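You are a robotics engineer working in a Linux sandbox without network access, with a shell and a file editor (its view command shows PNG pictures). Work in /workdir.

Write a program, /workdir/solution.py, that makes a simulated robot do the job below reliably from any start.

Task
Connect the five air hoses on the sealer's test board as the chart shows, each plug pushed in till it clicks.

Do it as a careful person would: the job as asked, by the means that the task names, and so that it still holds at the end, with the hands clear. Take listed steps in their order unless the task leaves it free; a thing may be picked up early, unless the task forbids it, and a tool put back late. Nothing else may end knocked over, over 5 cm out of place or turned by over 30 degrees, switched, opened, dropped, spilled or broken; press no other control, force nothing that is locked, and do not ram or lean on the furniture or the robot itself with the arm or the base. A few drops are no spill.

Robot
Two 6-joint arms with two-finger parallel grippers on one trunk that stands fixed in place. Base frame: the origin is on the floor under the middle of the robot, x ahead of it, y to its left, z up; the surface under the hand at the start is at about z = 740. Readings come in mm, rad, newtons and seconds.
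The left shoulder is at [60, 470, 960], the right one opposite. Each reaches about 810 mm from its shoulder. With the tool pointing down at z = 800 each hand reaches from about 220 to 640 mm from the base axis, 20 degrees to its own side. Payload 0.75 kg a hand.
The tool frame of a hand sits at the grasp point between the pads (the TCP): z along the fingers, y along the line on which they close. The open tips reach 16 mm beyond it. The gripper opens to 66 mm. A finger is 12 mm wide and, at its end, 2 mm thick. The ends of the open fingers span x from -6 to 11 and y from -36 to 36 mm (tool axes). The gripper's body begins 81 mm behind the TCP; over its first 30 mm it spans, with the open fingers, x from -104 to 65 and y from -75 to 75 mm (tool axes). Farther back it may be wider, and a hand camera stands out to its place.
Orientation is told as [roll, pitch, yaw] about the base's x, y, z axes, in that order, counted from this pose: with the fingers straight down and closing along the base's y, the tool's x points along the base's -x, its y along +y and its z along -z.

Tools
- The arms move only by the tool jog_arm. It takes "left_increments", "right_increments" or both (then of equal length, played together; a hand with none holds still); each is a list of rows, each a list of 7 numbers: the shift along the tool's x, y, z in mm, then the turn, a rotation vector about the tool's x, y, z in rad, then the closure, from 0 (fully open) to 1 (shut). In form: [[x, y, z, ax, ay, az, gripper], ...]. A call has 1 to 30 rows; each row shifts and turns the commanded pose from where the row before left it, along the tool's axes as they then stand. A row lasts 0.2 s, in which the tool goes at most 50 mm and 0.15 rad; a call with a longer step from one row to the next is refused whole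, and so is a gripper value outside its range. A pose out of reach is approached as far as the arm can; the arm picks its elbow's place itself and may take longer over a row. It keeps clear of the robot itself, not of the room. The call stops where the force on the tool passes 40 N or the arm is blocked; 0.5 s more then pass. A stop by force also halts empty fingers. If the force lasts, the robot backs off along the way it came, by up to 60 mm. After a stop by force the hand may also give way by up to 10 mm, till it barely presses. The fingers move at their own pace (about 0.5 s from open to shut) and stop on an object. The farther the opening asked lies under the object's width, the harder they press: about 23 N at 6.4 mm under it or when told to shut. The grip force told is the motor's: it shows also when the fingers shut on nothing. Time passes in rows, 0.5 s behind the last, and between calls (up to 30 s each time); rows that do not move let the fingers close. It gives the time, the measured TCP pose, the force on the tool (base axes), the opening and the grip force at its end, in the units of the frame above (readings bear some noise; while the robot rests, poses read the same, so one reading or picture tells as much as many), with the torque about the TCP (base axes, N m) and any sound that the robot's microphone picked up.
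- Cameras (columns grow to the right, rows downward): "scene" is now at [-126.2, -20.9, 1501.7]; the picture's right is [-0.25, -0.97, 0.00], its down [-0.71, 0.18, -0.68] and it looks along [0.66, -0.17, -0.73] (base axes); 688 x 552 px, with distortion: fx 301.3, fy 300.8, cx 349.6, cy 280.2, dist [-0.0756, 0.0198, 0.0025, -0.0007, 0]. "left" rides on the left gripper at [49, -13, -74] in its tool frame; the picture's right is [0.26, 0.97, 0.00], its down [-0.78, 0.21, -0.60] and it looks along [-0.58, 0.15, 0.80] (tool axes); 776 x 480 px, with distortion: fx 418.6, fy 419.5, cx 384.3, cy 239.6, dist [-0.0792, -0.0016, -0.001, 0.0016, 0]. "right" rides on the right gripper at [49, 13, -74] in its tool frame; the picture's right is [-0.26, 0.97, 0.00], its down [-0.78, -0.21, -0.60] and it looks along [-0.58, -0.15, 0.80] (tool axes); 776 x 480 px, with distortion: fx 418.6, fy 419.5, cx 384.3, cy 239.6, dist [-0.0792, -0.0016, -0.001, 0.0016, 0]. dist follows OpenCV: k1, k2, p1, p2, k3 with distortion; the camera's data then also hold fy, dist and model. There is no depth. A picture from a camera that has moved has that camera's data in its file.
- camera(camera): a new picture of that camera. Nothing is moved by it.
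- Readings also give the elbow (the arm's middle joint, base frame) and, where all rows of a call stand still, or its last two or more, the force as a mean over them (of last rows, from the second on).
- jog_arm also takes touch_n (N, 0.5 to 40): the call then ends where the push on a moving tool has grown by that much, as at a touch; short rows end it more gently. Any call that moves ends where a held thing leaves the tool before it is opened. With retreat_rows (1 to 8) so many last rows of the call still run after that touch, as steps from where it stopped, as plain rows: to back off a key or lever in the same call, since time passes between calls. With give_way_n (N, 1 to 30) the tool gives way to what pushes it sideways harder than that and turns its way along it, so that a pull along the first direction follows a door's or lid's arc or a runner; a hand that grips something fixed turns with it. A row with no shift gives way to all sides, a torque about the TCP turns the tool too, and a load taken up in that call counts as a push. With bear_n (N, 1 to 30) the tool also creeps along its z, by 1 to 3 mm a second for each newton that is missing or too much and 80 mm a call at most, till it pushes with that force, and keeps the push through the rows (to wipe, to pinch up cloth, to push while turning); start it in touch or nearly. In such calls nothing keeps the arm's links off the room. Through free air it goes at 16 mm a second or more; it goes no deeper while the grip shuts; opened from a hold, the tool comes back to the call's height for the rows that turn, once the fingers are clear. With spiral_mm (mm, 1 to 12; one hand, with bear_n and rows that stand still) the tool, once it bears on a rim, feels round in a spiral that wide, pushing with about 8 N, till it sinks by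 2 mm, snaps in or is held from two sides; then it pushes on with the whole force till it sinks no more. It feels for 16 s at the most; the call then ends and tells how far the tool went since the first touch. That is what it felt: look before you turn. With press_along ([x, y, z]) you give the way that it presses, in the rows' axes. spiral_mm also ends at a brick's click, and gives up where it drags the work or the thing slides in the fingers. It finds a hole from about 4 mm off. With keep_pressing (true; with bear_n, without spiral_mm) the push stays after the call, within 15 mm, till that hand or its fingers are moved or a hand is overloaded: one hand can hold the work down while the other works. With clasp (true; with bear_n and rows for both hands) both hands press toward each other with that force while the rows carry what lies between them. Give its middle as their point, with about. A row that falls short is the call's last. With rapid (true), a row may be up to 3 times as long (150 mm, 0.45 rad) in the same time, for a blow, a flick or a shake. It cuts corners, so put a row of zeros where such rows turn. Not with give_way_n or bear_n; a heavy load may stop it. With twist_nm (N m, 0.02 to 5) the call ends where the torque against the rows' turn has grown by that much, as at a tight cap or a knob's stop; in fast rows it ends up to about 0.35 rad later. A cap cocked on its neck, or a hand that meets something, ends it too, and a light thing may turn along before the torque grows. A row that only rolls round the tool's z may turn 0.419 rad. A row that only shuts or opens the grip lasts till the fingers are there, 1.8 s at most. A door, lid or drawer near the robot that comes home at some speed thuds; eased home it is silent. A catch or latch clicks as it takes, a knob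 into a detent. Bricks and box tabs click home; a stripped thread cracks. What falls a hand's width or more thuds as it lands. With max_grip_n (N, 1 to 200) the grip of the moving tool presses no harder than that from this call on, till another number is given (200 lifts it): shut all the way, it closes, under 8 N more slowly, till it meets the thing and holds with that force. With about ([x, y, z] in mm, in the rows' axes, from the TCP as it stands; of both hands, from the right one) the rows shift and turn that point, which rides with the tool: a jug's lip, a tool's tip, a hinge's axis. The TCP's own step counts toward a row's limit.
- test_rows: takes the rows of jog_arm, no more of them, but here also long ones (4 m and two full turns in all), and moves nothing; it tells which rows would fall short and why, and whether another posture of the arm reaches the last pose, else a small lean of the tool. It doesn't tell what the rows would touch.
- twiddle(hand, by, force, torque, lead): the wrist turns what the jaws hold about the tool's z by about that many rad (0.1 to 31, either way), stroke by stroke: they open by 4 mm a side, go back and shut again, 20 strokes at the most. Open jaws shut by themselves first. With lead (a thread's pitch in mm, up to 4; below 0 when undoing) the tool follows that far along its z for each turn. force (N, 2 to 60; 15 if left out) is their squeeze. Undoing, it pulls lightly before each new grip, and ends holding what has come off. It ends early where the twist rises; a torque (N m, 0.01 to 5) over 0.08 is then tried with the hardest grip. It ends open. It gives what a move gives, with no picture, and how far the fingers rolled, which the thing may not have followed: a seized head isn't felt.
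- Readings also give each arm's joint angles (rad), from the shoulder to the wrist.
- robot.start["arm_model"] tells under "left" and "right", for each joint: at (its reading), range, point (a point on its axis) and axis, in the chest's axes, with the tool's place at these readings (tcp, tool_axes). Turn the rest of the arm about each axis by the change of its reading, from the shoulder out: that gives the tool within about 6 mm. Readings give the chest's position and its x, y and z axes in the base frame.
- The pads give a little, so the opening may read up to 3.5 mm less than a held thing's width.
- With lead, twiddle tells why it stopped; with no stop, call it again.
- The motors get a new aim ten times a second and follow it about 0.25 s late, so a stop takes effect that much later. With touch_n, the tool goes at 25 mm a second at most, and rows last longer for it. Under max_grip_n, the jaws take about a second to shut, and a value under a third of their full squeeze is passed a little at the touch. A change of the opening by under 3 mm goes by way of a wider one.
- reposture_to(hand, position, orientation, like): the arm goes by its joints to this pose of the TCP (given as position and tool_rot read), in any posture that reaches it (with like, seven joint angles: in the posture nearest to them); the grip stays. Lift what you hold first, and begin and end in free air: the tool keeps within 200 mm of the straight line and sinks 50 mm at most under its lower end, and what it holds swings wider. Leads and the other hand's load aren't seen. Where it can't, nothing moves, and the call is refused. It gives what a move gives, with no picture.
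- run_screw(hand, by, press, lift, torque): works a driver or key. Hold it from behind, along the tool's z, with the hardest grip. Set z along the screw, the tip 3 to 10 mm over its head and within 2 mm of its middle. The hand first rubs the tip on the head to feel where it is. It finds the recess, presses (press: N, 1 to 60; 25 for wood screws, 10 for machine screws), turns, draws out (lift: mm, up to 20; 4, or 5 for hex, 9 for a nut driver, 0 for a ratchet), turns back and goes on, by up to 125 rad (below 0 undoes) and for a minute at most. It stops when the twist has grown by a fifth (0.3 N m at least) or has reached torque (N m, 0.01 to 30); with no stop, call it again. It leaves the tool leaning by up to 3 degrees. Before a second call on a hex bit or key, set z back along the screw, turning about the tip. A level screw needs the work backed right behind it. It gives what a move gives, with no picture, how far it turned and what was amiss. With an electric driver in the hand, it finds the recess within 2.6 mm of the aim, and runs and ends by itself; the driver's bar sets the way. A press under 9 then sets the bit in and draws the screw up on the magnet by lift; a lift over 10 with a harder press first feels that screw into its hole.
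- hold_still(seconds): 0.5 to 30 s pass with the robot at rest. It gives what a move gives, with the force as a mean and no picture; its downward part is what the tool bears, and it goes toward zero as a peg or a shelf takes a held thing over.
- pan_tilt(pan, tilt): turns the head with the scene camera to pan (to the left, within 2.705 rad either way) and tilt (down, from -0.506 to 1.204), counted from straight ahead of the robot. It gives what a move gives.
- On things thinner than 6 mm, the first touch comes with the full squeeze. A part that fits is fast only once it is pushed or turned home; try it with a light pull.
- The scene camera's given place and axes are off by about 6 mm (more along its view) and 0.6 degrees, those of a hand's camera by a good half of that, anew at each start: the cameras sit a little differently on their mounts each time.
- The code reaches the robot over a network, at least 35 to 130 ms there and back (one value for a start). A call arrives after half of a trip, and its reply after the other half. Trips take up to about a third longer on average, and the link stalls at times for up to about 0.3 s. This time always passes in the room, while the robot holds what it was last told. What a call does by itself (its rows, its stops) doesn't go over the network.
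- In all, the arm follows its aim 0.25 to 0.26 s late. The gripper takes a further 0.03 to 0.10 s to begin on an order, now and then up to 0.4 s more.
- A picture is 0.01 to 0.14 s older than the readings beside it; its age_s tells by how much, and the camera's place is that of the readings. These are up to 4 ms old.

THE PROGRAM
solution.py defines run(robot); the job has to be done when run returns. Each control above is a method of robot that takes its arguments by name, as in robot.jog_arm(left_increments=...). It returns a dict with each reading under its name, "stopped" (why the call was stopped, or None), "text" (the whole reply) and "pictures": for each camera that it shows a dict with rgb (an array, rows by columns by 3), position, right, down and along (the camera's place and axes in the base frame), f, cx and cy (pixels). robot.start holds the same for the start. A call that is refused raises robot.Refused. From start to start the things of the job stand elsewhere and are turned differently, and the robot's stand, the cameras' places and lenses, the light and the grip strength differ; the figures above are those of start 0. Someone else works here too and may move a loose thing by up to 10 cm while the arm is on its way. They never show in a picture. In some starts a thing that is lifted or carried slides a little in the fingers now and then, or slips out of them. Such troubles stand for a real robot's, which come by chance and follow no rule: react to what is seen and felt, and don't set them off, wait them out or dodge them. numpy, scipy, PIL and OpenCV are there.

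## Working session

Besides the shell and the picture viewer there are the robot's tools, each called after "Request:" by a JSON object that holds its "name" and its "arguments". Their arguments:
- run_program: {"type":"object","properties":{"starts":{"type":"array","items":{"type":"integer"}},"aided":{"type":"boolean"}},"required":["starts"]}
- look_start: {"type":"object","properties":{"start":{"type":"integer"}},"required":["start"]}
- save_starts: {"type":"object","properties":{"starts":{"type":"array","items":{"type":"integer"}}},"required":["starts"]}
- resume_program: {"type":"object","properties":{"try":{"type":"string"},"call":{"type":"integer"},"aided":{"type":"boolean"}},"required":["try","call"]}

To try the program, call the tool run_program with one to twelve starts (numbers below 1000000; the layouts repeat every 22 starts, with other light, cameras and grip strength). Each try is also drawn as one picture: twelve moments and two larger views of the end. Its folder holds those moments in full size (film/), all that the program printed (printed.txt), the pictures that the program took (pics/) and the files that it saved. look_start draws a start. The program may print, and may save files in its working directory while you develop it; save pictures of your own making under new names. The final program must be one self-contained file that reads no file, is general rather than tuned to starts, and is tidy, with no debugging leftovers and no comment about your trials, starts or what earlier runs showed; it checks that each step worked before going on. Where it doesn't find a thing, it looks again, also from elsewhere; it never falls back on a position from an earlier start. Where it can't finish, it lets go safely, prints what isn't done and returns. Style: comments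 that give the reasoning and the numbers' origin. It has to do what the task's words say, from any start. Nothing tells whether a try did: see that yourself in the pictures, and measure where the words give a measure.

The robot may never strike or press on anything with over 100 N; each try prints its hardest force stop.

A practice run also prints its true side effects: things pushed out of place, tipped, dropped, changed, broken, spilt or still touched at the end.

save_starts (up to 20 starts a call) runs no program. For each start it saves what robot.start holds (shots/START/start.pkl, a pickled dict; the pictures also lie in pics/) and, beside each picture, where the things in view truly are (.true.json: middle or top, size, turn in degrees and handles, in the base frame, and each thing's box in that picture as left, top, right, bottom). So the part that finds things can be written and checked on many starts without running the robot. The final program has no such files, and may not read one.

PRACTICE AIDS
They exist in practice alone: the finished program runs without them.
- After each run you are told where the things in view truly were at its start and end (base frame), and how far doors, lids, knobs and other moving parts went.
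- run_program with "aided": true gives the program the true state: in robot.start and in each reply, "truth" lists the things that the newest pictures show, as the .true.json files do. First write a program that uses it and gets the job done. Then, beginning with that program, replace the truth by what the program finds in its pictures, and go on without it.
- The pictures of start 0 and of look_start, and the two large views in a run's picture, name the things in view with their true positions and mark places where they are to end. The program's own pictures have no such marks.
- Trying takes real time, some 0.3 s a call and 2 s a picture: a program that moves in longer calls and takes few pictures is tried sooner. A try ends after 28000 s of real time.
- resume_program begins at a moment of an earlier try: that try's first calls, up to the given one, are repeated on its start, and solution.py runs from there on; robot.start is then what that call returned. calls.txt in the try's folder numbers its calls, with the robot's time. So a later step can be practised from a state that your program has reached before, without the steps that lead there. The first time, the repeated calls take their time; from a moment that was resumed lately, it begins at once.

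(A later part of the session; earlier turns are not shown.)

```bash
cd /workdir; cat dev/src/i_job.py
```

```text
# ---------------------------------------------------------------------------
# The robot at the bench: getting about, looking, and calibrating the arms.
# ---------------------------------------------------------------------------

# Views of the board that calibrate the right arm (the left one's are mirrored):
# y on the board, distance, pitch and heading.  They span the postures of the job.
CALIBRATION_VIEWS = ((-110, 300, -10, 15), (-90, 220, -20, -75), (-60, 200, 10, -30),
                     (-80, 210, 35, 0), (-120, 210, 30, 60), (-80, 200, 0, 90), (-60, 220, -30, 75))


class Station:
    def __init__(self, robot):
        self.link = Link(robot)
        self.arms = [Arm(self.link, side) for side in SIDES]
        self.arm = None     # the arm that is out over the table; the other one is parked
        self.bench = self.clutter = None

    def park(self, arm):
        home = postures(arm.side, pose(DOWN, SHOULDERS[arm.side] + [290, 0, 50]))[0]
        path = self.bench and self.bench.route(arm, home)
        arm.follow(path or list(np.linspace(arm.joints, home, 5)[1:]), 0.8)
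        arm.take_aim()

    def travel(self, arm, joints, vias=(), tether=None):
        if self.arm not in (arm, None):
            self.park(self.arm)
        self.arm = arm
        path = self.bench.route(arm, joints, vias, tether)
        if not path:
            raise Mishap("no clear way for the arm")
        arm.follow(path, 1.0 if arm.hold is None else 0.8)
        # A lag far beyond friction's means that the robot has cut the aim short somewhere.
        lag = arm.aim_joints - arm.joints - FRICTION_LEADS.mean(0)
        LOG('  travel', arm.side, len(path), np.round(joints / DEG), 'lag', np.round(1e3 * lag))
        if not arm.aim_known or np.abs(lag[[0, 1, 2, 4]]).max() > 0.04:
            arm.take_aim()
            arm.follow([joints], 0.5)

    def aim_camera(self, arm, *wish):
        """Brings the open hand to a viewpoint; tells whether it got there."""
        try:
            self.travel(arm, viewpoint(self.bench, arm, *wish))
            if arm.jaws != FULL_OPENING:
                arm.set_jaws(FULL_OPENING)
        except Mishap as mishap:
            LOG('MISHAP view', mishap)
            return False
        return True

    def let_go(self, arm, way, widest):
        """Opens the fingers and draws the hand back this way (tool axes), both as far as there is room."""
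        arm.hold = None
        least = min(0, self.bench.room(arm, arm.joints, GRASP_OPENING)) - 2
        arm.set_jaws(next(opening for opening in np.linspace(widest, GRASP_OPENING, 5)
                          if self.bench.room(arm, arm.joints, opening) > least))
        path = arm.straight(arm.tool @ pose(None, way))
        arm.follow(list(itertools.takewhile(
            lambda joints: self.bench.room(arm, joints, arm.jaws) > least, path)), 0.4)

    def look(self, arm):
        view = arm.look()
        self.clutter.note(view)
        return view

    def prepare(self):
        for arm in self.arms:
            self.park(arm)
        board = find_board(self.link.picture("scene"))
        for pan in (0.0, -0.3, 0.3):
            if board is None:
                self.link.call("pan_tilt", pan=pan, tilt=0.85)
                board = find_board(self.link.picture("scene"))
        if board is None:
            raise Mishap("the test board was not found")
        LOG('board', board[:3, 3])
        self.bench = Bench(board)
        self.clutter = Clutter(self.bench)
        for arm in self.arms:
            self.calibrate(arm)

    def sight_board(self, arm, view):
        """Fits the board in a hand's picture and learns from it; gives the fit or None."""
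        joints, board = arm.joints, self.bench.board

        def camera(errors):
            return arm.tool_at(joints, errors) @ arm.mount(errors)

        slopes = arm.slopes(camera)
        cov = 1.5 * slopes @ arm.error_cov @ slopes.T + spread(0.4 * DEG, 2)
        fit = Fit(view, board_edges, inverse(view.frame) @ board, cov, np.eye(4)).run()
        LOG('  ', SHOW('board', view, fit), 'board', fit.share, int(fit.support), fit.step[:3] / DEG, fit.step[3:])
        if fit.share < 0.35 or fit.support < 60:
            return None
        arm.learn(camera, board @ inverse(fit.frame), 4 * fit.cov + spread(0.05 * DEG, 0.3))
        view.frame = camera(arm.errors)
        return fit

    def calibrate(self, arm):
        """The readings are off by degrees, so the arm's errors are found by looking at the board."""
        sense, views = SIDES[arm.side], []
        for y, distance, pitch, heading in 2 * CALIBRATION_VIEWS:
            target = apply(self.bench.board, [-20, sense * y, 40])
            if (len(arm.sightings) < len(CALIBRATION_VIEWS)
                    and self.aim_camera(arm, target, distance, pitch * DEG, sense * heading * DEG)):
                views.append(arm.look())
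                if self.sight_board(arm, views[-1]):
                    self.clutter.note(views[-1])
        if len(arm.sightings) < 4:
            raise Mishap(f"the {arm.side} camera does not find the board")
        view = views[0]
        view.rgb, view.open[:] = finger_silhouette(views), 1
        fit = Fit(view, lambda eye: finger_edges(FULL_OPENING, eye), inverse(arm.mount()),
                  spread(0.2 * DEG, 1.5), np.eye(4)).run()
        if fit.share > 0.4:
            arm.learn(arm.mount, inverse(fit.frame), 4 * fit.cov + spread(0.1 * DEG, 0.4))
        LOG(SHOW('fingers', view, fit), 'fingers', fit.share, fit.step[3:], arm.errors / np.r_[[DEG] * 8, [1] * 6, [DEG] * 3, 1, 1, 1])


# ---------------------------------------------------------------------------
# One plug into one socket.
# ---------------------------------------------------------------------------

MOST_PUSH = 20.0   # N; the click takes about 10
LIGHT_GRIP, FULL_GRIP = 3, 200   # N
ATTEMPTS = 8       # grasps for one socket, before the other hoses get their turn


class Connection:
    """Brings a loose plug of a hose into a socket.  `near` is where to begin looking for it."""

    def __init__(self, station, hose, socket, near):
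        self.station, self.bench = station, station.bench
        self.colour, self.length, self.socket, self.near = hose.colour, hose.length, socket, near
        self.mouth = self.bench.mouth(socket)
        # The bends over both plugs take up some 50 mm of the hose.
        self.tether = next((Tether(self.bench.mouth(other) + 20 * EZ, hose.length - 50)
                            for other in hose.sockets if other in self.bench.seated), None)
        # The arm that inserts the first plug lays the second one on its own side.
        second_side = "left" if SOCKETS[hose.sockets[1]][1] > SOCKETS[socket][1] else "right"
        self.planner = Planner(self.bench, station.arms, socket, self.tether,
                               SIDES if self.tether else [second_side])
        self.other_end = None   # where the hose's other plug is, roughly

    @property
    def arm(self):
        return self.station.arm

    def make(self):
        if not any(self.attempt(self.search()) for _ in range(ATTEMPTS)):
            raise Mishap("too many attempts")
        try:
            self.station.let_go(self.arm, -50 * EZ, GRASP_OPENING)
        finally:
            self.bench.add_plug(self.socket)
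        SAY('IN', self.socket, SHOW('in', self.arm.look()))

    def attempt(self, grasp):
        """Tells whether the plug is home; if it is not, the hand ends empty."""
        self.near = grasp.plug[:3, 3]
        try:
            grasp = self.hover(grasp)
            self.other_end = self.tether.anchor if self.tether else apply(grasp.plug, -self.length * EZ)
            if self.deliver(self.pick(grasp)):
                return True
        except Mishap as mishap:
            self.report(mishap)
        self.planner.tried.append(grasp)
        self.free_hand()
        return False

    def report(self, mishap):
        print(f"{self.colour} hose to {self.socket}: {mishap}")

    def hose_gaps(self, points):
        return self.station.clutter.gaps(points, self.colour)

    # -- finding and grasping the plug --

    def search(self):
        """Looks over the table, outward from `near`, till it sees a plug that can be grasped."""
        unseen = apply(self.bench.board, MAP[20::25, 20::25].reshape(-1, 3) + 12 * EZ)
        unseen = unseen[self.bench.gaps(unseen) > 2]
        around = 25 * np.array([EX, -EX, EY, -EY])
        best, patience, near, second_looks = None, 4, self.near, []
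        while len(unseen) and patience:
            target = unseen[np.argmin(norm(unseen - near))]
            unseen = unseen[norm(unseen - target) > 45]
            # The arm on the target's side looks; within 120 mm of the middle, the one that is out.
            arm = min(self.station.arms, key=lambda a: SIDES[a.side] * target[1] - 240 * (a is self.arm))
            if not self.station.aim_camera(arm, target, 310, -20 * DEG):
                continue
            view = self.station.look(arm)
            unseen = unseen[[not (view.shows(view.project(place + around)).all()
                                  and in_plain_sight(view, self.bench, place)) for place in unseen]]
            fits = loose_plugs(view, self.bench, self.colour)
            LOG(' ', SHOW('search ' + self.colour, view, *fits), 'search', np.round(target[:2]), [(np.round(f.pose[:3, 3]), np.round(f.pose[:3, 2], 1), round(f.share, 2)) for f in fits])
            for fit in fits:
                place, grasp = fit.pose[:3, 3], self.planner.grasp(fit.pose)
                doubt = 40 * max(0, 0.42 - fit.share)
                if (doubt or grasp is None) and all(norm(place - other) > 25 for other in second_looks):
                    second_looks.append(place)   # it is seen better in the middle of a picture
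                    near, unseen = place, np.r_[unseen, [place]]
                elif not self.tether:
                    near = apply(fit.pose, -self.length * EZ)   # its other end, should this one not do
                if grasp is None:
                    continue
                doubt += 2 * len(self.planner.tried_at(fit.pose))
                if not self.tether:   # a hose that lies by the plug, or over its neck, may come along
                    doubt += 2 * (self.hose_gaps(apply(fit.pose, np.outer(range(-70, 20, 5), EZ))).min() < 12)
                if best is None or grasp.cost + doubt < best.cost:
                    best = grasp._replace(cost=grasp.cost + doubt)
                if not doubt and (self.tether or grasp.cost < min(self.planner.ease.values()) + 2.5):
                    patience = 1
            patience -= best is not None
        if best is None:
            raise Mishap("no plug found that can be grasped")
        return best

    def hover(self, grasp):
        """Goes over the plug and looks again: someone may have moved it.  Gives the grasp."""
        for last in (False, False, True):
            arm, joints = grasp.arm, hover_posture(self.bench, grasp)
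            LOG(' pick', arm.side, self.colour, grasp.plug[:3, 3], grasp.plug[:3, 2], 'slant', grasp.slant / DEG, 'lean', grasp.lean / DEG, 'along', grasp.along, grasp.opening, 'cost', grasp.cost)
            arm.jaws = LOOK_OPENING
            self.station.travel(arm, joints)
            view = self.station.look(arm)
            fit = fit_loose_plug(view, self.bench, self.colour, grasp.plug, 6)
            LOG('  ', SHOW('plug ' + self.colour, view, fit), 'plug', fit.share, fit.found, fit.pose[:3, 3], fit.pose[:3, 2] / DEG)
            if not fit.found:
                raise Mishap("the plug does not lie where it was seen")
            turned = fit.pose[:3, 2] @ grasp.plug[:3, 2] < np.cos((30 if last else 14) * DEG)
            grasp = grasp._replace(plug=fit.pose)
            if not turned and hover_posture(self.bench, grasp) is not None:
                return grasp
            grasp = self.planner.grasp(fit.pose)
            if grasp is None:
                break
        raise Mishap("no grasp suits the plug")

    def pick(self, grasp):
        """Grasps the plug after a last look from close by, and lifts it; gives the colours beside it."""
        arm = self.arm
        arm.jaws = grasp.opening
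        arm.follow(arm.straight(backed(grasp_pose(self.bench, grasp)[0], 28)), 0.5)
        view = self.station.look(arm)
        fit = fit_plug(view, self.colour, grasp.plug, spread([0.1, 0.08, 0.001], [2, 2.5, 2.5]))
        LOG('  ', SHOW('close ' + self.colour, view, fit), 'close', fit.share, fit.found, fit.pose[:3, 3], fit.pose[:3, 2] / DEG)
        if not fit.found:
            raise Mishap("the plug is no longer under the hand")
        # Fingertips that stay over another hose cannot pinch it along with the plug.  A steep
        # grasp is shallow too, as the plug works 3 mm deeper into the pads when it is pivoted.
        crowded = self.hose_gaps(apply(fit.pose, grasp.along * EZ)) < grasp.opening / 2 + 5
        steep = grasp.slant > INSERTING_SLANTS[1]
        tool, bite = grasp_pose(self.bench, grasp._replace(plug=fit.pose), crowded or steep)
        joints = nearby_posture(arm, tool, arm.joints)
        if joints is None or self.bench.room(arm, joints, grasp.opening) < -3:
            raise Mishap("the hand has no room at the plug")
        for distance in (19, 9):
            arm.creep(backed(tool, distance))
        # A leaning hand stands on one finger; a light push lets it sink as the jaws shut.
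        sink = 0.5 * (grasp.opening - 2 * SLEEVE_RADIUS) * abs(np.tan(grasp.lean))
        arm.creep(backed(tool, 0.3 - sink), push=0)
        LOG('   down', 'CROWDED' * int(crowded), (inverse(arm.tool) @ fit.pose)[:3, 3], (inverse(tool) @ fit.pose)[:3, 3], arm.link.readings[arm.side + '_force'])
        # By stages, so that the plug is nudged to the middle first.
        arm.set_jaws(*[opening for opening in (16, 12, 0) if opening < grasp.opening - 3])
        LOG('   shut', arm.opening, arm.link.readings[arm.side + '_finger_force'], arm.link.readings[arm.side + '_force'])
        arm.hold = planned_hold(grasp.slant, grasp.along) @ pose(None, (bite + sink - FULL_BITE) * EX)
        self.check_grip()
        arm.follow(arm.straight(backed(tool, 35)), 0.3)
        view = arm.look()
        self.sight_held_plug(view)
        return colours_beside(view, arm.tool @ arm.hold, self.colour)

    def check_grip(self):
        if self.arm.opening < 3.5:   # the stem, the thinnest part of a plug, reads 4.5
            self.arm.hold = None
            raise Mishap("the plug is not in the fingers")

    def sight_held_plug(self, view):
        """Measures how the plug sits in the fingers: it may slide and pivot there."""
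        arm = self.arm
        self.check_grip()
        for scale in (1, 2.5):
            cov = spread([0.025, 0.09 * scale, 0.001], [1.5 * scale, 0.7, 2.5 * scale])
            fit = fit_plug(view, self.colour, arm.tool @ arm.hold, cov, ANY_CHANGE)
            if fit.found and fit.share > 0.35:
                break
        if fit.found:
            arm.hold = inverse(arm.tool) @ fit.pose
        LOG('  ', SHOW('held ' + self.colour, view, fit), 'held', fit.share, fit.found, 'w', arm.opening, arm.hold[:3, 3], slant_of(arm.hold) / DEG)
        if not fit.found:
            raise Mishap("the plug is not seen in the fingers")

    def held_by_sleeve(self):
        """Whether the sleeve, which reads 12.5 to 13 mm, is between the pads, and nothing else.

        Pads more than 5 mm ahead of its middle would meet the socket's collar before the click."""
        return 11.5 < self.arm.opening < 14 and -9 < along_of(self.arm.hold) < 5

    def firmly_held(self):
        """Whether the plug lies well within the pads, at an angle with which it can be inserted."""
        slant = slant_of(self.arm.hold)
        bite = 5 * abs(np.cos(slant)) - apply(inverse(self.arm.hold), FINGER_TIP.mean(0))[0]
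        LOG('   firm', self.arm.opening, bite, along_of(self.arm.hold))
        return (self.held_by_sleeve() and bite > FIRM_BITE - 2
                and INSERTING_SLANTS[0] < slant < INSERTING_SLANTS[1])

    # -- setting it down again --

    def set_down(self, regrip):
        """Sets the plug on the table, still in the fingers; tells whether there was a place for that."""
        arm = self.arm
        self.check_grip()
        found = self.planner.setting_down(arm, self.other_end, self.hose_gaps, regrip)
        if found is None:
            return False
        tool, above = found
        SAY('re' if regrip else 'lay', self.socket, (tool @ arm.hold)[:3, 3], (tool @ arm.hold)[:3, 2] / DEG)
        self.station.travel(arm, above, tether=self.tether)
        arm.follow(arm.straight(shifted(tool, 10 * EZ)), 0.4)
        arm.creep(tool, push=0.3)
        LOG('   set', arm.tool[:3, 3] - tool[:3, 3], arm.link.readings[arm.side + '_force'])
        self.check_grip()
        self.near = tool[:3, 3]
        return True

    def regrip(self):
        """Brings the grip to the best slant; tells whether that could be tried.

        The plug is held lightly on the table, and pivots between the pads as the hand tips over."""
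        arm = self.arm
        if (self.planner.ease[arm] == np.inf or slant_of(arm.hold) < 0 or not self.held_by_sleeve()
                or not self.set_down(regrip=True)):
            return False
        held = arm.tool @ arm.hold
        plug = lying([*held[:2, 3], TABLE_Z + SLEEVE_RADIUS], np.arctan2(held[1, 2], held[0, 2]))
        arm.hold = planned_hold(BEST_SLANT, along_of(arm.hold))
        tool = plug @ inverse(arm.hold)
        try:
            arm.limit_grip(LIGHT_GRIP)
            LOG('   light', arm.opening, arm.link.readings[arm.side + '_finger_force'], arm.link.readings[arm.side + '_force'])
            arm.follow(arm.straight(tool), 0.4)
            LOG('   tipped', arm.tool[:3, 3] - tool[:3, 3], arm.opening, arm.link.readings[arm.side + '_force'], arm.hold[:3, 3])
            arm.creep(tool, push=5)   # slides the pads down to a full bite
            LOG('   pressed', arm.tool[:3, 3] - tool[:3, 3], arm.opening, arm.link.readings[arm.side + '_force'])
        finally:
            arm.limit_grip(FULL_GRIP)
        arm.follow(arm.straight(backed(tool, 35)), 0.3)
        self.sight_held_plug(arm.look())
        return True

    def free_hand(self):
        """Lays down what is still held, where the inserting arm can take it, and draws the hand back."""
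        try:
            if self.arm.hold is not None:
                self.set_down(regrip=False)
        except Mishap as mishap:
            self.report(mishap)
        if self.arm.jaws < LOOK_OPENING:
            self.near = self.arm.tool[:3, 3]
            # Wider than a plug is long, or its hose may swing it round and wedge it in the gap.
            self.station.let_go(self.arm, HOVER * TOWARD_CAMERA, 50)

    # -- carrying and inserting it --

    def entry(self):
        """The best way into the socket with the plug as it is held, if there is one."""
        arm = self.arm
        return self.firmly_held() and best_entry(entries(self.bench, arm, arm.hold, self.mouth), arm.joints)

    def deliver(self, neighbours):
        """Carries the held plug to the socket and inserts it; tells whether it is home."""
        untangled = self.tether is not None
        for _ in range(4):
            entry = self.entry() or (self.regrip() and self.entry())
            if not entry:
                break
            if not untangled:
                self.lift_clear(neighbours)
                untangled = True
                continue
            LOG(' carry', self.socket, entry.heading / DEG, entry.cost)
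            # Coming from the front keeps the hose off the other sockets.
            front = apply(self.bench.board, [PLATE[0][0] - 30, SOCKETS[self.socket][1], 0])
            in_line = self.mouth - norm(front - self.mouth) * about(2, entry.heading)[:, 0]
            self.station.travel(self.arm, entry.joints, (front, in_line), self.tether)
            if self.insert(entry.heading):
                return True
            if self.firmly_held():   # a fresh grasp may do better
                break
        return False

    def lift_clear(self, neighbours):
        """Lifts the whole hose out from among the others, to hang over the place for its other end.

        A hose that lay across it would else be scooped up onto the board."""
        arm, outward = self.arm, -SIDES[self.arm.side]
        spot = self.mouth + (self.length - 10) * about(2, outward * 125 * DEG)[:, 0]
        options = []
        for heading in np.array([90, 75, 60]) * DEG:   # side-on, the hand is farthest from the table's edge
            top = pose(facing(outward * heading, 0), [*spot[:2], TABLE_Z + self.length + 20])
            top = top @ pose(None, 80 * EX)   # the hose bows out this far from the fingers
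            options += [(turning_cost(arm.joints, joints) + awkwardness(joints) - heading, joints)
                        for joints in arm.postures(top)]
        if not options:
            raise Mishap("the hose cannot be lifted clear")
        joints = min(options, key=lambda option: option[0])[1]
        self.station.travel(arm, joints)
        self.other_end = spot
        view = arm.look()
        self.sight_held_plug(view)
        LOG(' top', arm.tool[:3, 3], np.round(arm.tool[:2, 0], 2), spot, neighbours, colours_beside(view, arm.tool @ arm.hold, self.colour), SHOW('top', arm.link.picture('scene')))
        if neighbours & colours_beside(view, arm.tool @ arm.hold, self.colour):
            raise Mishap("another hose has come along")

    def tip(self):
        return apply(self.arm.tool @ self.arm.hold, PLUG_TIP * EZ)

    def sight_socket(self):
        """Measures the held plug and the socket in one picture; gives the socket's mouth."""
        view = self.arm.look()
        fit = self.station.sight_board(self.arm, view)
        self.sight_held_plug(view)
        return apply(view.frame @ fit.frame, SOCKETS[self.socket]) if fit else self.mouth

    def insert(self, heading):
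        """Inserts the held plug, beginning before the socket; tells whether it is home."""
        arm, mouth = self.arm, self.sight_socket()
        if not self.firmly_held():
            return False
        arm.creep(over_mouth(mouth, heading, arm.hold, 17))
        # The camera is least sure of distance, and puts the mouth about 1 mm too far off.
        for before in (1.1, 0.4, -1.4, 2.6):
            if not self.firmly_held():
                break
            arm.creep(over_mouth(mouth, heading, arm.hold, 10))
            aim = self.sight_socket() - before * about(2, heading)[:, 0]
            LOG('   try', -before, 0)
            for height in (6.5, 4, 3, 2.5):
                arm.creep(over_mouth(aim, heading, arm.hold, height))
                LOG('    over', self.tip() - aim)
                if height < 5 and norm((self.tip() - aim)[:2]) < 1:
                    break
            if self.push_home(aim, heading):
                return True
            mouth = self.sight_socket()
            depth = mouth[2] - self.tip()[2]
            LOG('   MISS depth', depth)
            # It may have slid into the hole as the push eased, or have clicked unheard.
            if depth > 1.8 and (self.push_home(mouth, heading) or depth > SEAT_DEPTH - 0.5):
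                return True
            for _ in range(8):   # out again, straight and gently
                if self.tip()[2] < mouth[2] + 4:
                    arm.creep(shifted(arm.tool, 4 * EZ), push=-1 - max(depth, 0) / 2)
        return False

    def push_home(self, mouth, heading):
        """Pushes straight down, some 2 N harder at each step; tells whether the plug clicked."""
        arm, push, heard = self.arm, 0.0, ""
        depth = mouth[2] - self.tip()[2]
        for _ in range(25):
            push, heard = arm.creep(over_mouth(mouth, heading, arm.hold, -depth - 2), max(push, 0) + 1)
            depth = mouth[2] - self.tip()[2]
            LOG('    push', self.tip() - mouth, push, arm.opening, heard)
            # On the collar's rim the tip seems 2 mm deep at the most, as the pads give.
            on_rim = push > 5.5 and depth < 3.2
            if on_rim or push > MOST_PUSH or depth > SEAT_DEPTH + 4 or arm.opening < 9 or "snap" in heard:
                break
        if "snap" in heard:   # on to its stop; then a light pull shows whether it is fast
            arm.creep(shifted(arm.tool, -EZ), push + 2)
            LOG('    stop', self.tip() - mouth)
            arm.creep(shifted(arm.tool, EZ), push=-5)
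            LOG('    pull', depth - mouth[2] + self.tip()[2])
        arm.creep(arm.tool, push=0)
        return "snap" in heard and mouth[2] - self.tip()[2] > depth - 2.5


# ---------------------------------------------------------------------------
# The job.
# ---------------------------------------------------------------------------

Hose = namedtuple("Hose", "colour sockets length")
# The chart's five lines, with each hose's free length.  The valve end goes in first,
# so that the other end stays on the open table; inner sockets come before outer ones.
CHART = (Hose("black", ("valve P", "regulator OUT"), 252),
         Hose("blue", ("valve A", "kicker UP"), 312),
         Hose("green", ("valve D", "gate OPEN"), 312),
         Hose("red", ("valve B", "kicker DOWN"), 312),
         Hose("yellow", ("valve C", "gate SHUT"), 312))


def connect(station, hose):
    near = apply(station.bench.board, [-200, 0, 0])
    for socket in hose.sockets:
        if socket not in station.bench.seated:
            LOG('==', hose.colour, socket, station.link.readings['time_s'])
            connection = Connection(station, hose, socket, near)
            connection.make()
            trailing = connection.other_end - connection.mouth
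            near = connection.mouth + unit(trailing) * min(norm(trailing), hose.length - 40)


def run(robot):
    station = Station(robot)
    try:
        station.prepare()
        for hose in 2 * CHART:   # a hose that gave trouble gets a second turn
            try:
                connect(station, hose)
            except Mishap as mishap:
                print(f"{hose.colour} hose: {mishap}")
                LOG('MISHAP', mishap)
        station.park(station.arm)
    except Mishap as mishap:
        print(mishap)
    SHOW('end', station.link.picture('scene'))
    seated = station.bench.seated if station.bench else set()
    missing = [f"{hose.colour} hose to {socket}"
               for hose in CHART for socket in hose.sockets if socket not in seated]
    print("Not done: " + ", ".join(missing) if missing else "All five hoses are connected.")
```

```bash
cd /workdir; cat dev/src/a_geometry.py dev/src/d_kinematics.py dev/src/e_arm.py
```

```text
import itertools
from collections import namedtuple

import cv2
import numpy as np
from scipy.spatial.transform import Rotation

# ---------------------------------------------------------------------------
# Geometry.  Lengths are in mm, angles in rad; a pose is a 4 x 4 matrix.
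# ---------------------------------------------------------------------------

EX, EY, EZ = np.eye(3)
DEG = np.pi / 180


def unit(v):
    v = np.asarray(v, float)
    return v / np.maximum(np.linalg.norm(v, axis=-1, keepdims=True), 1e-9)


def norm(v):
    return np.linalg.norm(v, axis=-1)


def rot(vector):
    return cv2.Rodrigues(np.asarray(vector, float))[0]


def rotvec(matrix):
    twice_sine = (matrix - matrix.T)[[2, 0, 1], [1, 2, 0]]
    return unit(twice_sine) * np.arctan2(norm(twice_sine), np.trace(matrix) - 1)


def wrap(angle):
    return (angle + np.pi) % (2 * np.pi) - np.pi


def pose(axes=None, place=(0, 0, 0)):
    out = np.eye(4)
    if axes is not None:
        out[:3, :3] = axes
    out[:3, 3] = place
    return out


def inverse(frame):
    return pose(frame[:3, :3].T, -frame[:3, :3].T @ frame[:3, 3])


def apply(frame, points):
    return np.asarray(points, float) @ frame[:3, :3].T + frame[:3, 3]


def shifted(frame, by):
    return pose(frame[:3, :3], frame[:3, 3] + by)


def nudge(step):
    """The pose made of a rotation vector and a shift (six numbers)."""
    return pose(rot(step[:3]), step[3:])


def step_between(a, b):
    """The six numbers with which a @ nudge(step) gives b."""
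    between = inverse(a) @ b
    return np.r_[rotvec(between[:3, :3]), between[:3, 3]]


def blend(a, b, share):
    return a @ nudge(share * step_between(a, b))


def axes_from(z, x_near):
    """Right-handed axes with this z, and x as near to x_near as may be."""
    z = unit(z)
    y = unit(np.cross(z, x_near))
    return np.column_stack([np.cross(y, z), y, z])


def spread(turn, shift):
    """Covariance of a nudge from its standard deviations."""
    return np.diag(np.r_[np.broadcast_to(turn, 3), np.broadcast_to(shift, 3)] ** 2.0)


# ---------------------------------------------------------------------------
# The arms.  Link lengths and joint ranges are those of robot.start["arm_model"].
# ---------------------------------------------------------------------------

SIDES = {"left": -1, "right": 1}   # the sense of waist, forearm roll and wrist roll
SHOULDERS = {"left": np.array([60.0, 470, 960]), "right": np.array([60.0, -470, 960])}
UPPER_ARM, FOREARM, HAND = np.array([59.5, 0, 300]), 300.0, 199.8
TOOL_AXES = np.array([[0, 0, 1.0], [0, 1, 0], [-1, 0, 0]])
DOWN = np.diag([-1.0, 1, -1])
# The joints' ranges, less 0.15 rad for their zero errors and for the lead over friction.
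JOINT_LOW = np.array([-2.9, -1.65, 0.35, -2.9, -1.68, -2.9])
JOINT_HIGH = np.array([2.9, 1.1, 2.95, 2.9, 2.05, 2.9])


def about(axis, angle):
    c, s = np.cos(angle), np.sin(angle)
    return np.array((((1, 0, 0), (0, c, -s), (0, s, c)), ((c, 0, s), (0, 1, 0), (-s, 0, c)),
                     ((c, -s, 0), (s, c, 0), (0, 0, 1)))[axis])


def chain(side, joints, stretch=(0, 0, 0)):
    """The tool's pose, and a point on each joint's axis with that axis."""
    sense, shoulder = SIDES[side], SHOULDERS[side]
    upper = about(2, sense * joints[0]) @ about(1, joints[1])
    fore = upper @ about(1, joints[2] - np.pi / 2)
    hand = fore @ about(0, sense * joints[3]) @ about(1, joints[4])
    elbow = shoulder + upper @ (UPPER_ARM + stretch[0] * EZ)
    wrist = elbow + fore[:, 0] * (FOREARM + stretch[1])
    tool = pose(hand @ about(0, sense * joints[5]) @ TOOL_AXES,
                wrist + hand[:, 0] * (HAND + stretch[2]))
    return (tool, np.array([shoulder, shoulder, elbow, wrist, wrist, wrist]),
            np.array([sense * EZ, upper[:, 1], upper[:, 1],
                      sense * fore[:, 0], hand[:, 1], sense * hand[:, 0]]))


def jacobian(side, joints, point):
    """Turn and shift (rows) of a point that rides on the tool, for each joint (columns)."""
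    _, points, axes = chain(side, joints)
    return np.vstack([axes.T, np.cross(axes, point - points).T])


def joint_step(side, joints, now, goal):
    """The small joint change that takes a frame on the tool from `now` to `goal`."""
    weight = np.array([100, 100, 100, 1, 1, 1])   # 0.01 rad counts as much as 1 mm
    rows = weight[:, None] * jacobian(side, joints, now[:3, 3])
    miss = weight * np.r_[rotvec(goal[:3, :3] @ now[:3, :3].T), goal[:3, 3] - now[:3, 3]]
    return np.linalg.solve(rows.T @ rows + 25 * np.eye(6), rows.T @ miss)


def postures(side, tool):
    """The elbow-up joint angles for a tool pose: wrist bent one way, and the other."""
    sense = SIDES[side]
    wrist = tool[:3, 3] - HAND * tool[:3, 2] - SHOULDERS[side]
    upper, kink = norm(UPPER_ARM), np.arctan2(UPPER_ARM[0], UPPER_ARM[2])
    cosine = (wrist @ wrist - upper ** 2 - FOREARM ** 2) / (2 * upper * FOREARM)
    if abs(cosine) >= 1:
        return []
    waist, bend = np.arctan2(wrist[1], wrist[0]), np.arccos(cosine)
    lean = (np.arctan2(norm(wrist[:2]), wrist[2])
            - np.arctan2(FOREARM * np.sin(bend), upper + FOREARM * cosine))
    rest = (about(2, waist) @ about(1, lean + bend - np.pi / 2)).T @ tool[:3, :3] @ TOOL_AXES.T
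    pitch = np.arccos(np.clip(rest[0, 0], -1, 1))
    roll, spin = np.arctan2(rest[1, 0], -rest[2, 0]), np.arctan2(rest[0, 1], rest[0, 2])
    return [np.array([sense * waist, lean - kink, bend + kink, sense * wrap(roll + flip),
                      -pitch if flip else pitch, sense * wrap(spin + flip)])
            for flip in (0, np.pi)]


# Friction lets each joint rest anywhere between these leads of its aim over its
# angle (rad): the first shows after a move in its minus sense, the second after plus.
FRICTION_LEADS = 1e-3 * np.array([[-3.5, -35, -17, -9, -8, -6], [3.5, 3, 3, 5, 11, 5]])
# N mm per rad of lead, measured by pressing the fingertips on the table.
STIFFNESS = 1e3 * np.array([200, 190, 330, 40, 120, 20])
ROW_MM, ROW_RAD = 45.0, 0.14   # a little under jog_arm's limits
FULL_OPENING = 66.0

# Standard deviations of what calibration finds: joint zeros, the arm's stand
# (tilt, shift), three link lengths and the camera's mount (turn, shift).
CALIBRATION_SPREAD = np.r_[np.array([2, 1.5, 1.5, 4, 2.5, 2.5]) * DEG, [0.2 * DEG] * 2, 9, 9, 3,
                           [1.0] * 3, [0.4 * DEG] * 3, 3, 3, 5]


class Mishap(Exception):
    """A step did not go as it should."""


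class Link:
    """The robot and its newest readings."""

    def __init__(self, robot):
        self.robot, self.readings = robot, robot.start

    def call(self, name, **arguments):
        try:
            self.readings = getattr(self.robot, name)(**arguments)
        except self.robot.Refused as refusal:
            raise Mishap(f"{name} was refused: {refusal}") from refusal
        return self.readings

    def picture(self, camera):
        return View(self.robot.camera(camera=camera)["pictures"][camera])


class Arm:
    """One arm.  Joint angles are the motors'; poses are true ones, by the calibration."""

    def __init__(self, link, side):
        self.link, self.side = link, side
        self.errors = np.zeros(len(CALIBRATION_SPREAD))
        self.error_cov = np.diag(CALIBRATION_SPREAD ** 2)
        self.sightings = []
        self.leads = FRICTION_LEADS.copy()
        self.read()
        self.aim, self.aim_joints, self.aim_known = self.told_tool, self.joints, False
        self.jaws = FULL_OPENING
        self.hold = None   # the pose of a held plug in the tool frame
        self.told_mount = inverse(self.told_tool) @ link.picture(side).frame

    def read(self):
        readings = {key[len(self.side) + 1:]: value for key, value in self.link.readings.items()
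                    if key.startswith(self.side + "_")}
        turn = Rotation.from_euler("xyz", readings["tool_rot"]).as_matrix()
        self.told_tool = pose(turn @ DOWN, readings["position"])
        self.opening = readings["gripper_width"]
        # The pose is read more finely than the joints are, so it corrects them.
        joints = np.delete(readings["joint angles"], 2)
        self.joints = joints + joint_step(self.side, joints, chain(self.side, joints)[0],
                                          self.told_tool)

    # -- the calibrated model --

    def tool_at(self, joints, errors=None):
        errors = self.errors if errors is None else errors
        shoulder = SHOULDERS[self.side]
        tool = shifted(chain(self.side, joints + errors[:6], errors[11:14])[0], -shoulder)
        return pose(about(0, errors[6]) @ about(1, errors[7]), shoulder + errors[8:11]) @ tool

    def mount(self, errors=None):
        return self.told_mount @ nudge((self.errors if errors is None else errors)[14:])

    @property
    def tool(self):
        return self.tool_at(self.joints)

    def polish(self, joints, tool):
        for _ in range(4):
            joints = joints + joint_step(self.side, joints + self.errors[:6],
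                                         self.tool_at(joints), tool)
        return joints

    def postures(self, tool):
        """Joint angles within range that give this pose to a few mm, the nearest first."""
        found = [joints - self.errors[:6]
                 for joints in postures(self.side, shifted(tool, -self.errors[8:11]))]
        found = [q for q in found if np.all((q > JOINT_LOW) & (q < JOINT_HIGH))]
        return sorted(found, key=lambda q: norm(q - self.joints))

    def slopes(self, predict):
        """How the pose predict(errors) is nudged by each of the errors."""
        now = predict(self.errors)
        steps = 1e-3 * np.diag(CALIBRATION_SPREAD)
        return np.array([step_between(now, predict(self.errors + step))
                         for step in steps]).T / steps.diagonal()

    def learn(self, predict, seen, cov):
        """Adds the sighting that predict(errors) is the pose `seen`, and solves anew."""
        self.sightings.append((predict, seen, np.linalg.inv(cov)))
        for _ in range(3):
            normal = np.diag(CALIBRATION_SPREAD ** -2.0)
            pull = -normal @ self.errors
            for model, measured, weight in self.sightings:
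                rows, miss = self.slopes(model), step_between(model(self.errors), measured)
                normal = normal + rows.T @ weight @ rows
                pull = pull + rows.T @ weight @ miss
            self.error_cov = np.linalg.inv(normal)
            self.errors = self.errors + self.error_cov @ pull

    def look(self):
        view = self.link.picture(self.side)
        view.frame = self.tool @ self.mount()
        mask_fingers(view, self.mount(), self.opening)
        return view

    # -- moving --

    def take_aim(self):
        """Rows add to an aim that cannot be read; reposture_to sets it to a known pose."""
        self.aim_joints = self.joints + FRICTION_LEADS.mean(0)
        self.aim = chain(self.side, self.aim_joints)[0]
        turn = Rotation.from_matrix(self.aim[:3, :3] @ DOWN).as_euler("xyz")
        try:
            self.link.call("reposture_to", hand=self.side, position=self.aim[:3, 3].tolist(),
                           orientation=turn.tolist(), like=np.insert(self.joints, 2, 0).tolist())
            self.aim_known = True
        except Mishap:
            self.aim_known = False
        self.read()
        LOG('take_aim', self.side, self.aim_known, 1e3 * (self.aim_joints - self.joints))

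    def send(self, aims, pace=1.0, openings=(), **options):
        """Leads the aim through these joint angles; gives what was heard meanwhile."""
        rows = []
        for goal in aims:
            start = self.aim_joints
            whole = step_between(self.aim, chain(self.side, goal)[0])
            count = max(norm(whole[:3]) / ROW_RAD, norm(whole[3:]) / ROW_MM,
                        np.abs(goal - start).max() / 0.25, 0.01) / pace
            for share in np.linspace(0, 1, int(np.ceil(count)) + 1)[1:]:
                ahead = chain(self.side, start + share * (goal - start))[0]
                size = np.inf
                while size > 1.05:
                    step = step_between(self.aim, ahead)
                    size = max(norm(step[:3]) / ROW_RAD, norm(step[3:]) / ROW_MM, 1e-6)
                    step /= np.ceil(size / 1.05)
                    self.aim = self.aim @ nudge(step)
                    rows.append([*step[3:], *step[:3]])
            self.aim_joints = goal
        rows = [(*row, self.jaws) for row in rows] + [(0,) * 6 + (width,) for width in openings]
        rows = [[float(v) for v in (*row[:6], 1 - row[6] / FULL_OPENING)] for row in rows]
        heard = ""
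        for first in range(0, len(rows), 30):
            options[self.side + "_increments"] = rows[first:first + 30]
            reply = self.link.call("jog_arm", **options)
            self.read()
            heard += str(reply.get("heard") or "")
            NOTE(reply)
            if reply["stopped"]:
                self.take_aim()
                raise Mishap(f"the {self.side} arm was stopped: {reply['stopped']}")
        return heard

    def lead_for(self, change, least):
        """The lead over friction for joints that are to move by `change`."""
        low, high = self.leads
        return (low + high) / 2 + (high - low) / 2 * np.clip(change / least, -1, 1)

    def follow(self, path, pace=1.0):
        """Moves through these joint angles, with the aim leading by what friction holds back."""
        before = [self.joints] + list(path[:-1])
        self.send([q + self.lead_for(q - last, 0.004) for q, last in zip(path, before)], pace)

    def set_jaws(self, *openings):
        self.jaws = openings[-1]
        self.send([], openings=openings)

    def limit_grip(self, force):
        self.send([], openings=[self.jaws] * 2, max_grip_n=force)

    def straight(self, tool, start=None):
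        """Joint angles along the straight way to a pose, as far as the joints' ranges go."""
        path = [self.joints if start is None else start]
        first = self.tool_at(path[0])
        whole = step_between(first, tool)
        count = 1 + int(max(norm(whole[3:]) / 20, norm(whole[:3]) / 0.1))
        for share in np.linspace(0, 1, count + 1)[1:]:
            joints = self.polish(path[-1], blend(first, tool, share))
            path.append(np.clip(joints, JOINT_LOW - 0.08, JOINT_HIGH + 0.08))
        return path[1:]

    def creep(self, tool, push=None):
        """A short, exact move; in touch with something, `push` N bear straight down on it.

        An aim that is just set lower would push aslant, as the joints are unequally soft.
        Gives the push that the arm's lag shows afterwards, and what was heard."""
        start, goal = self.joints, self.polish(self.joints, tool)
        rows = jacobian(self.side, start + self.errors[:6], apply(tool, 11 * EZ))[3:]
        lever = np.maximum(norm(rows.T), 60)
        lead, per_newton = self.lead_for(goal - start, 0.3 / lever), -rows[2] / STIFFNESS
        heard = self.send([goal + lead + (push or 0) * per_newton], pace=0.15)
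        lag = self.aim_joints - self.joints
        if push is None:   # friction changes with the posture: learn it from joints that slid
            for joint in np.flatnonzero(np.abs(self.joints - start) * lever > 0.8):
                cell = int(self.joints[joint] > start[joint]), joint
                seen = FRICTION_LEADS[cell] + np.clip(lag[joint] - FRICTION_LEADS[cell], -0.02, 0.02)
                self.leads[cell] += 0.6 * (seen - self.leads[cell])
        return rows[2] @ (lag - lead) / (rows[2] @ per_newton), heard
```

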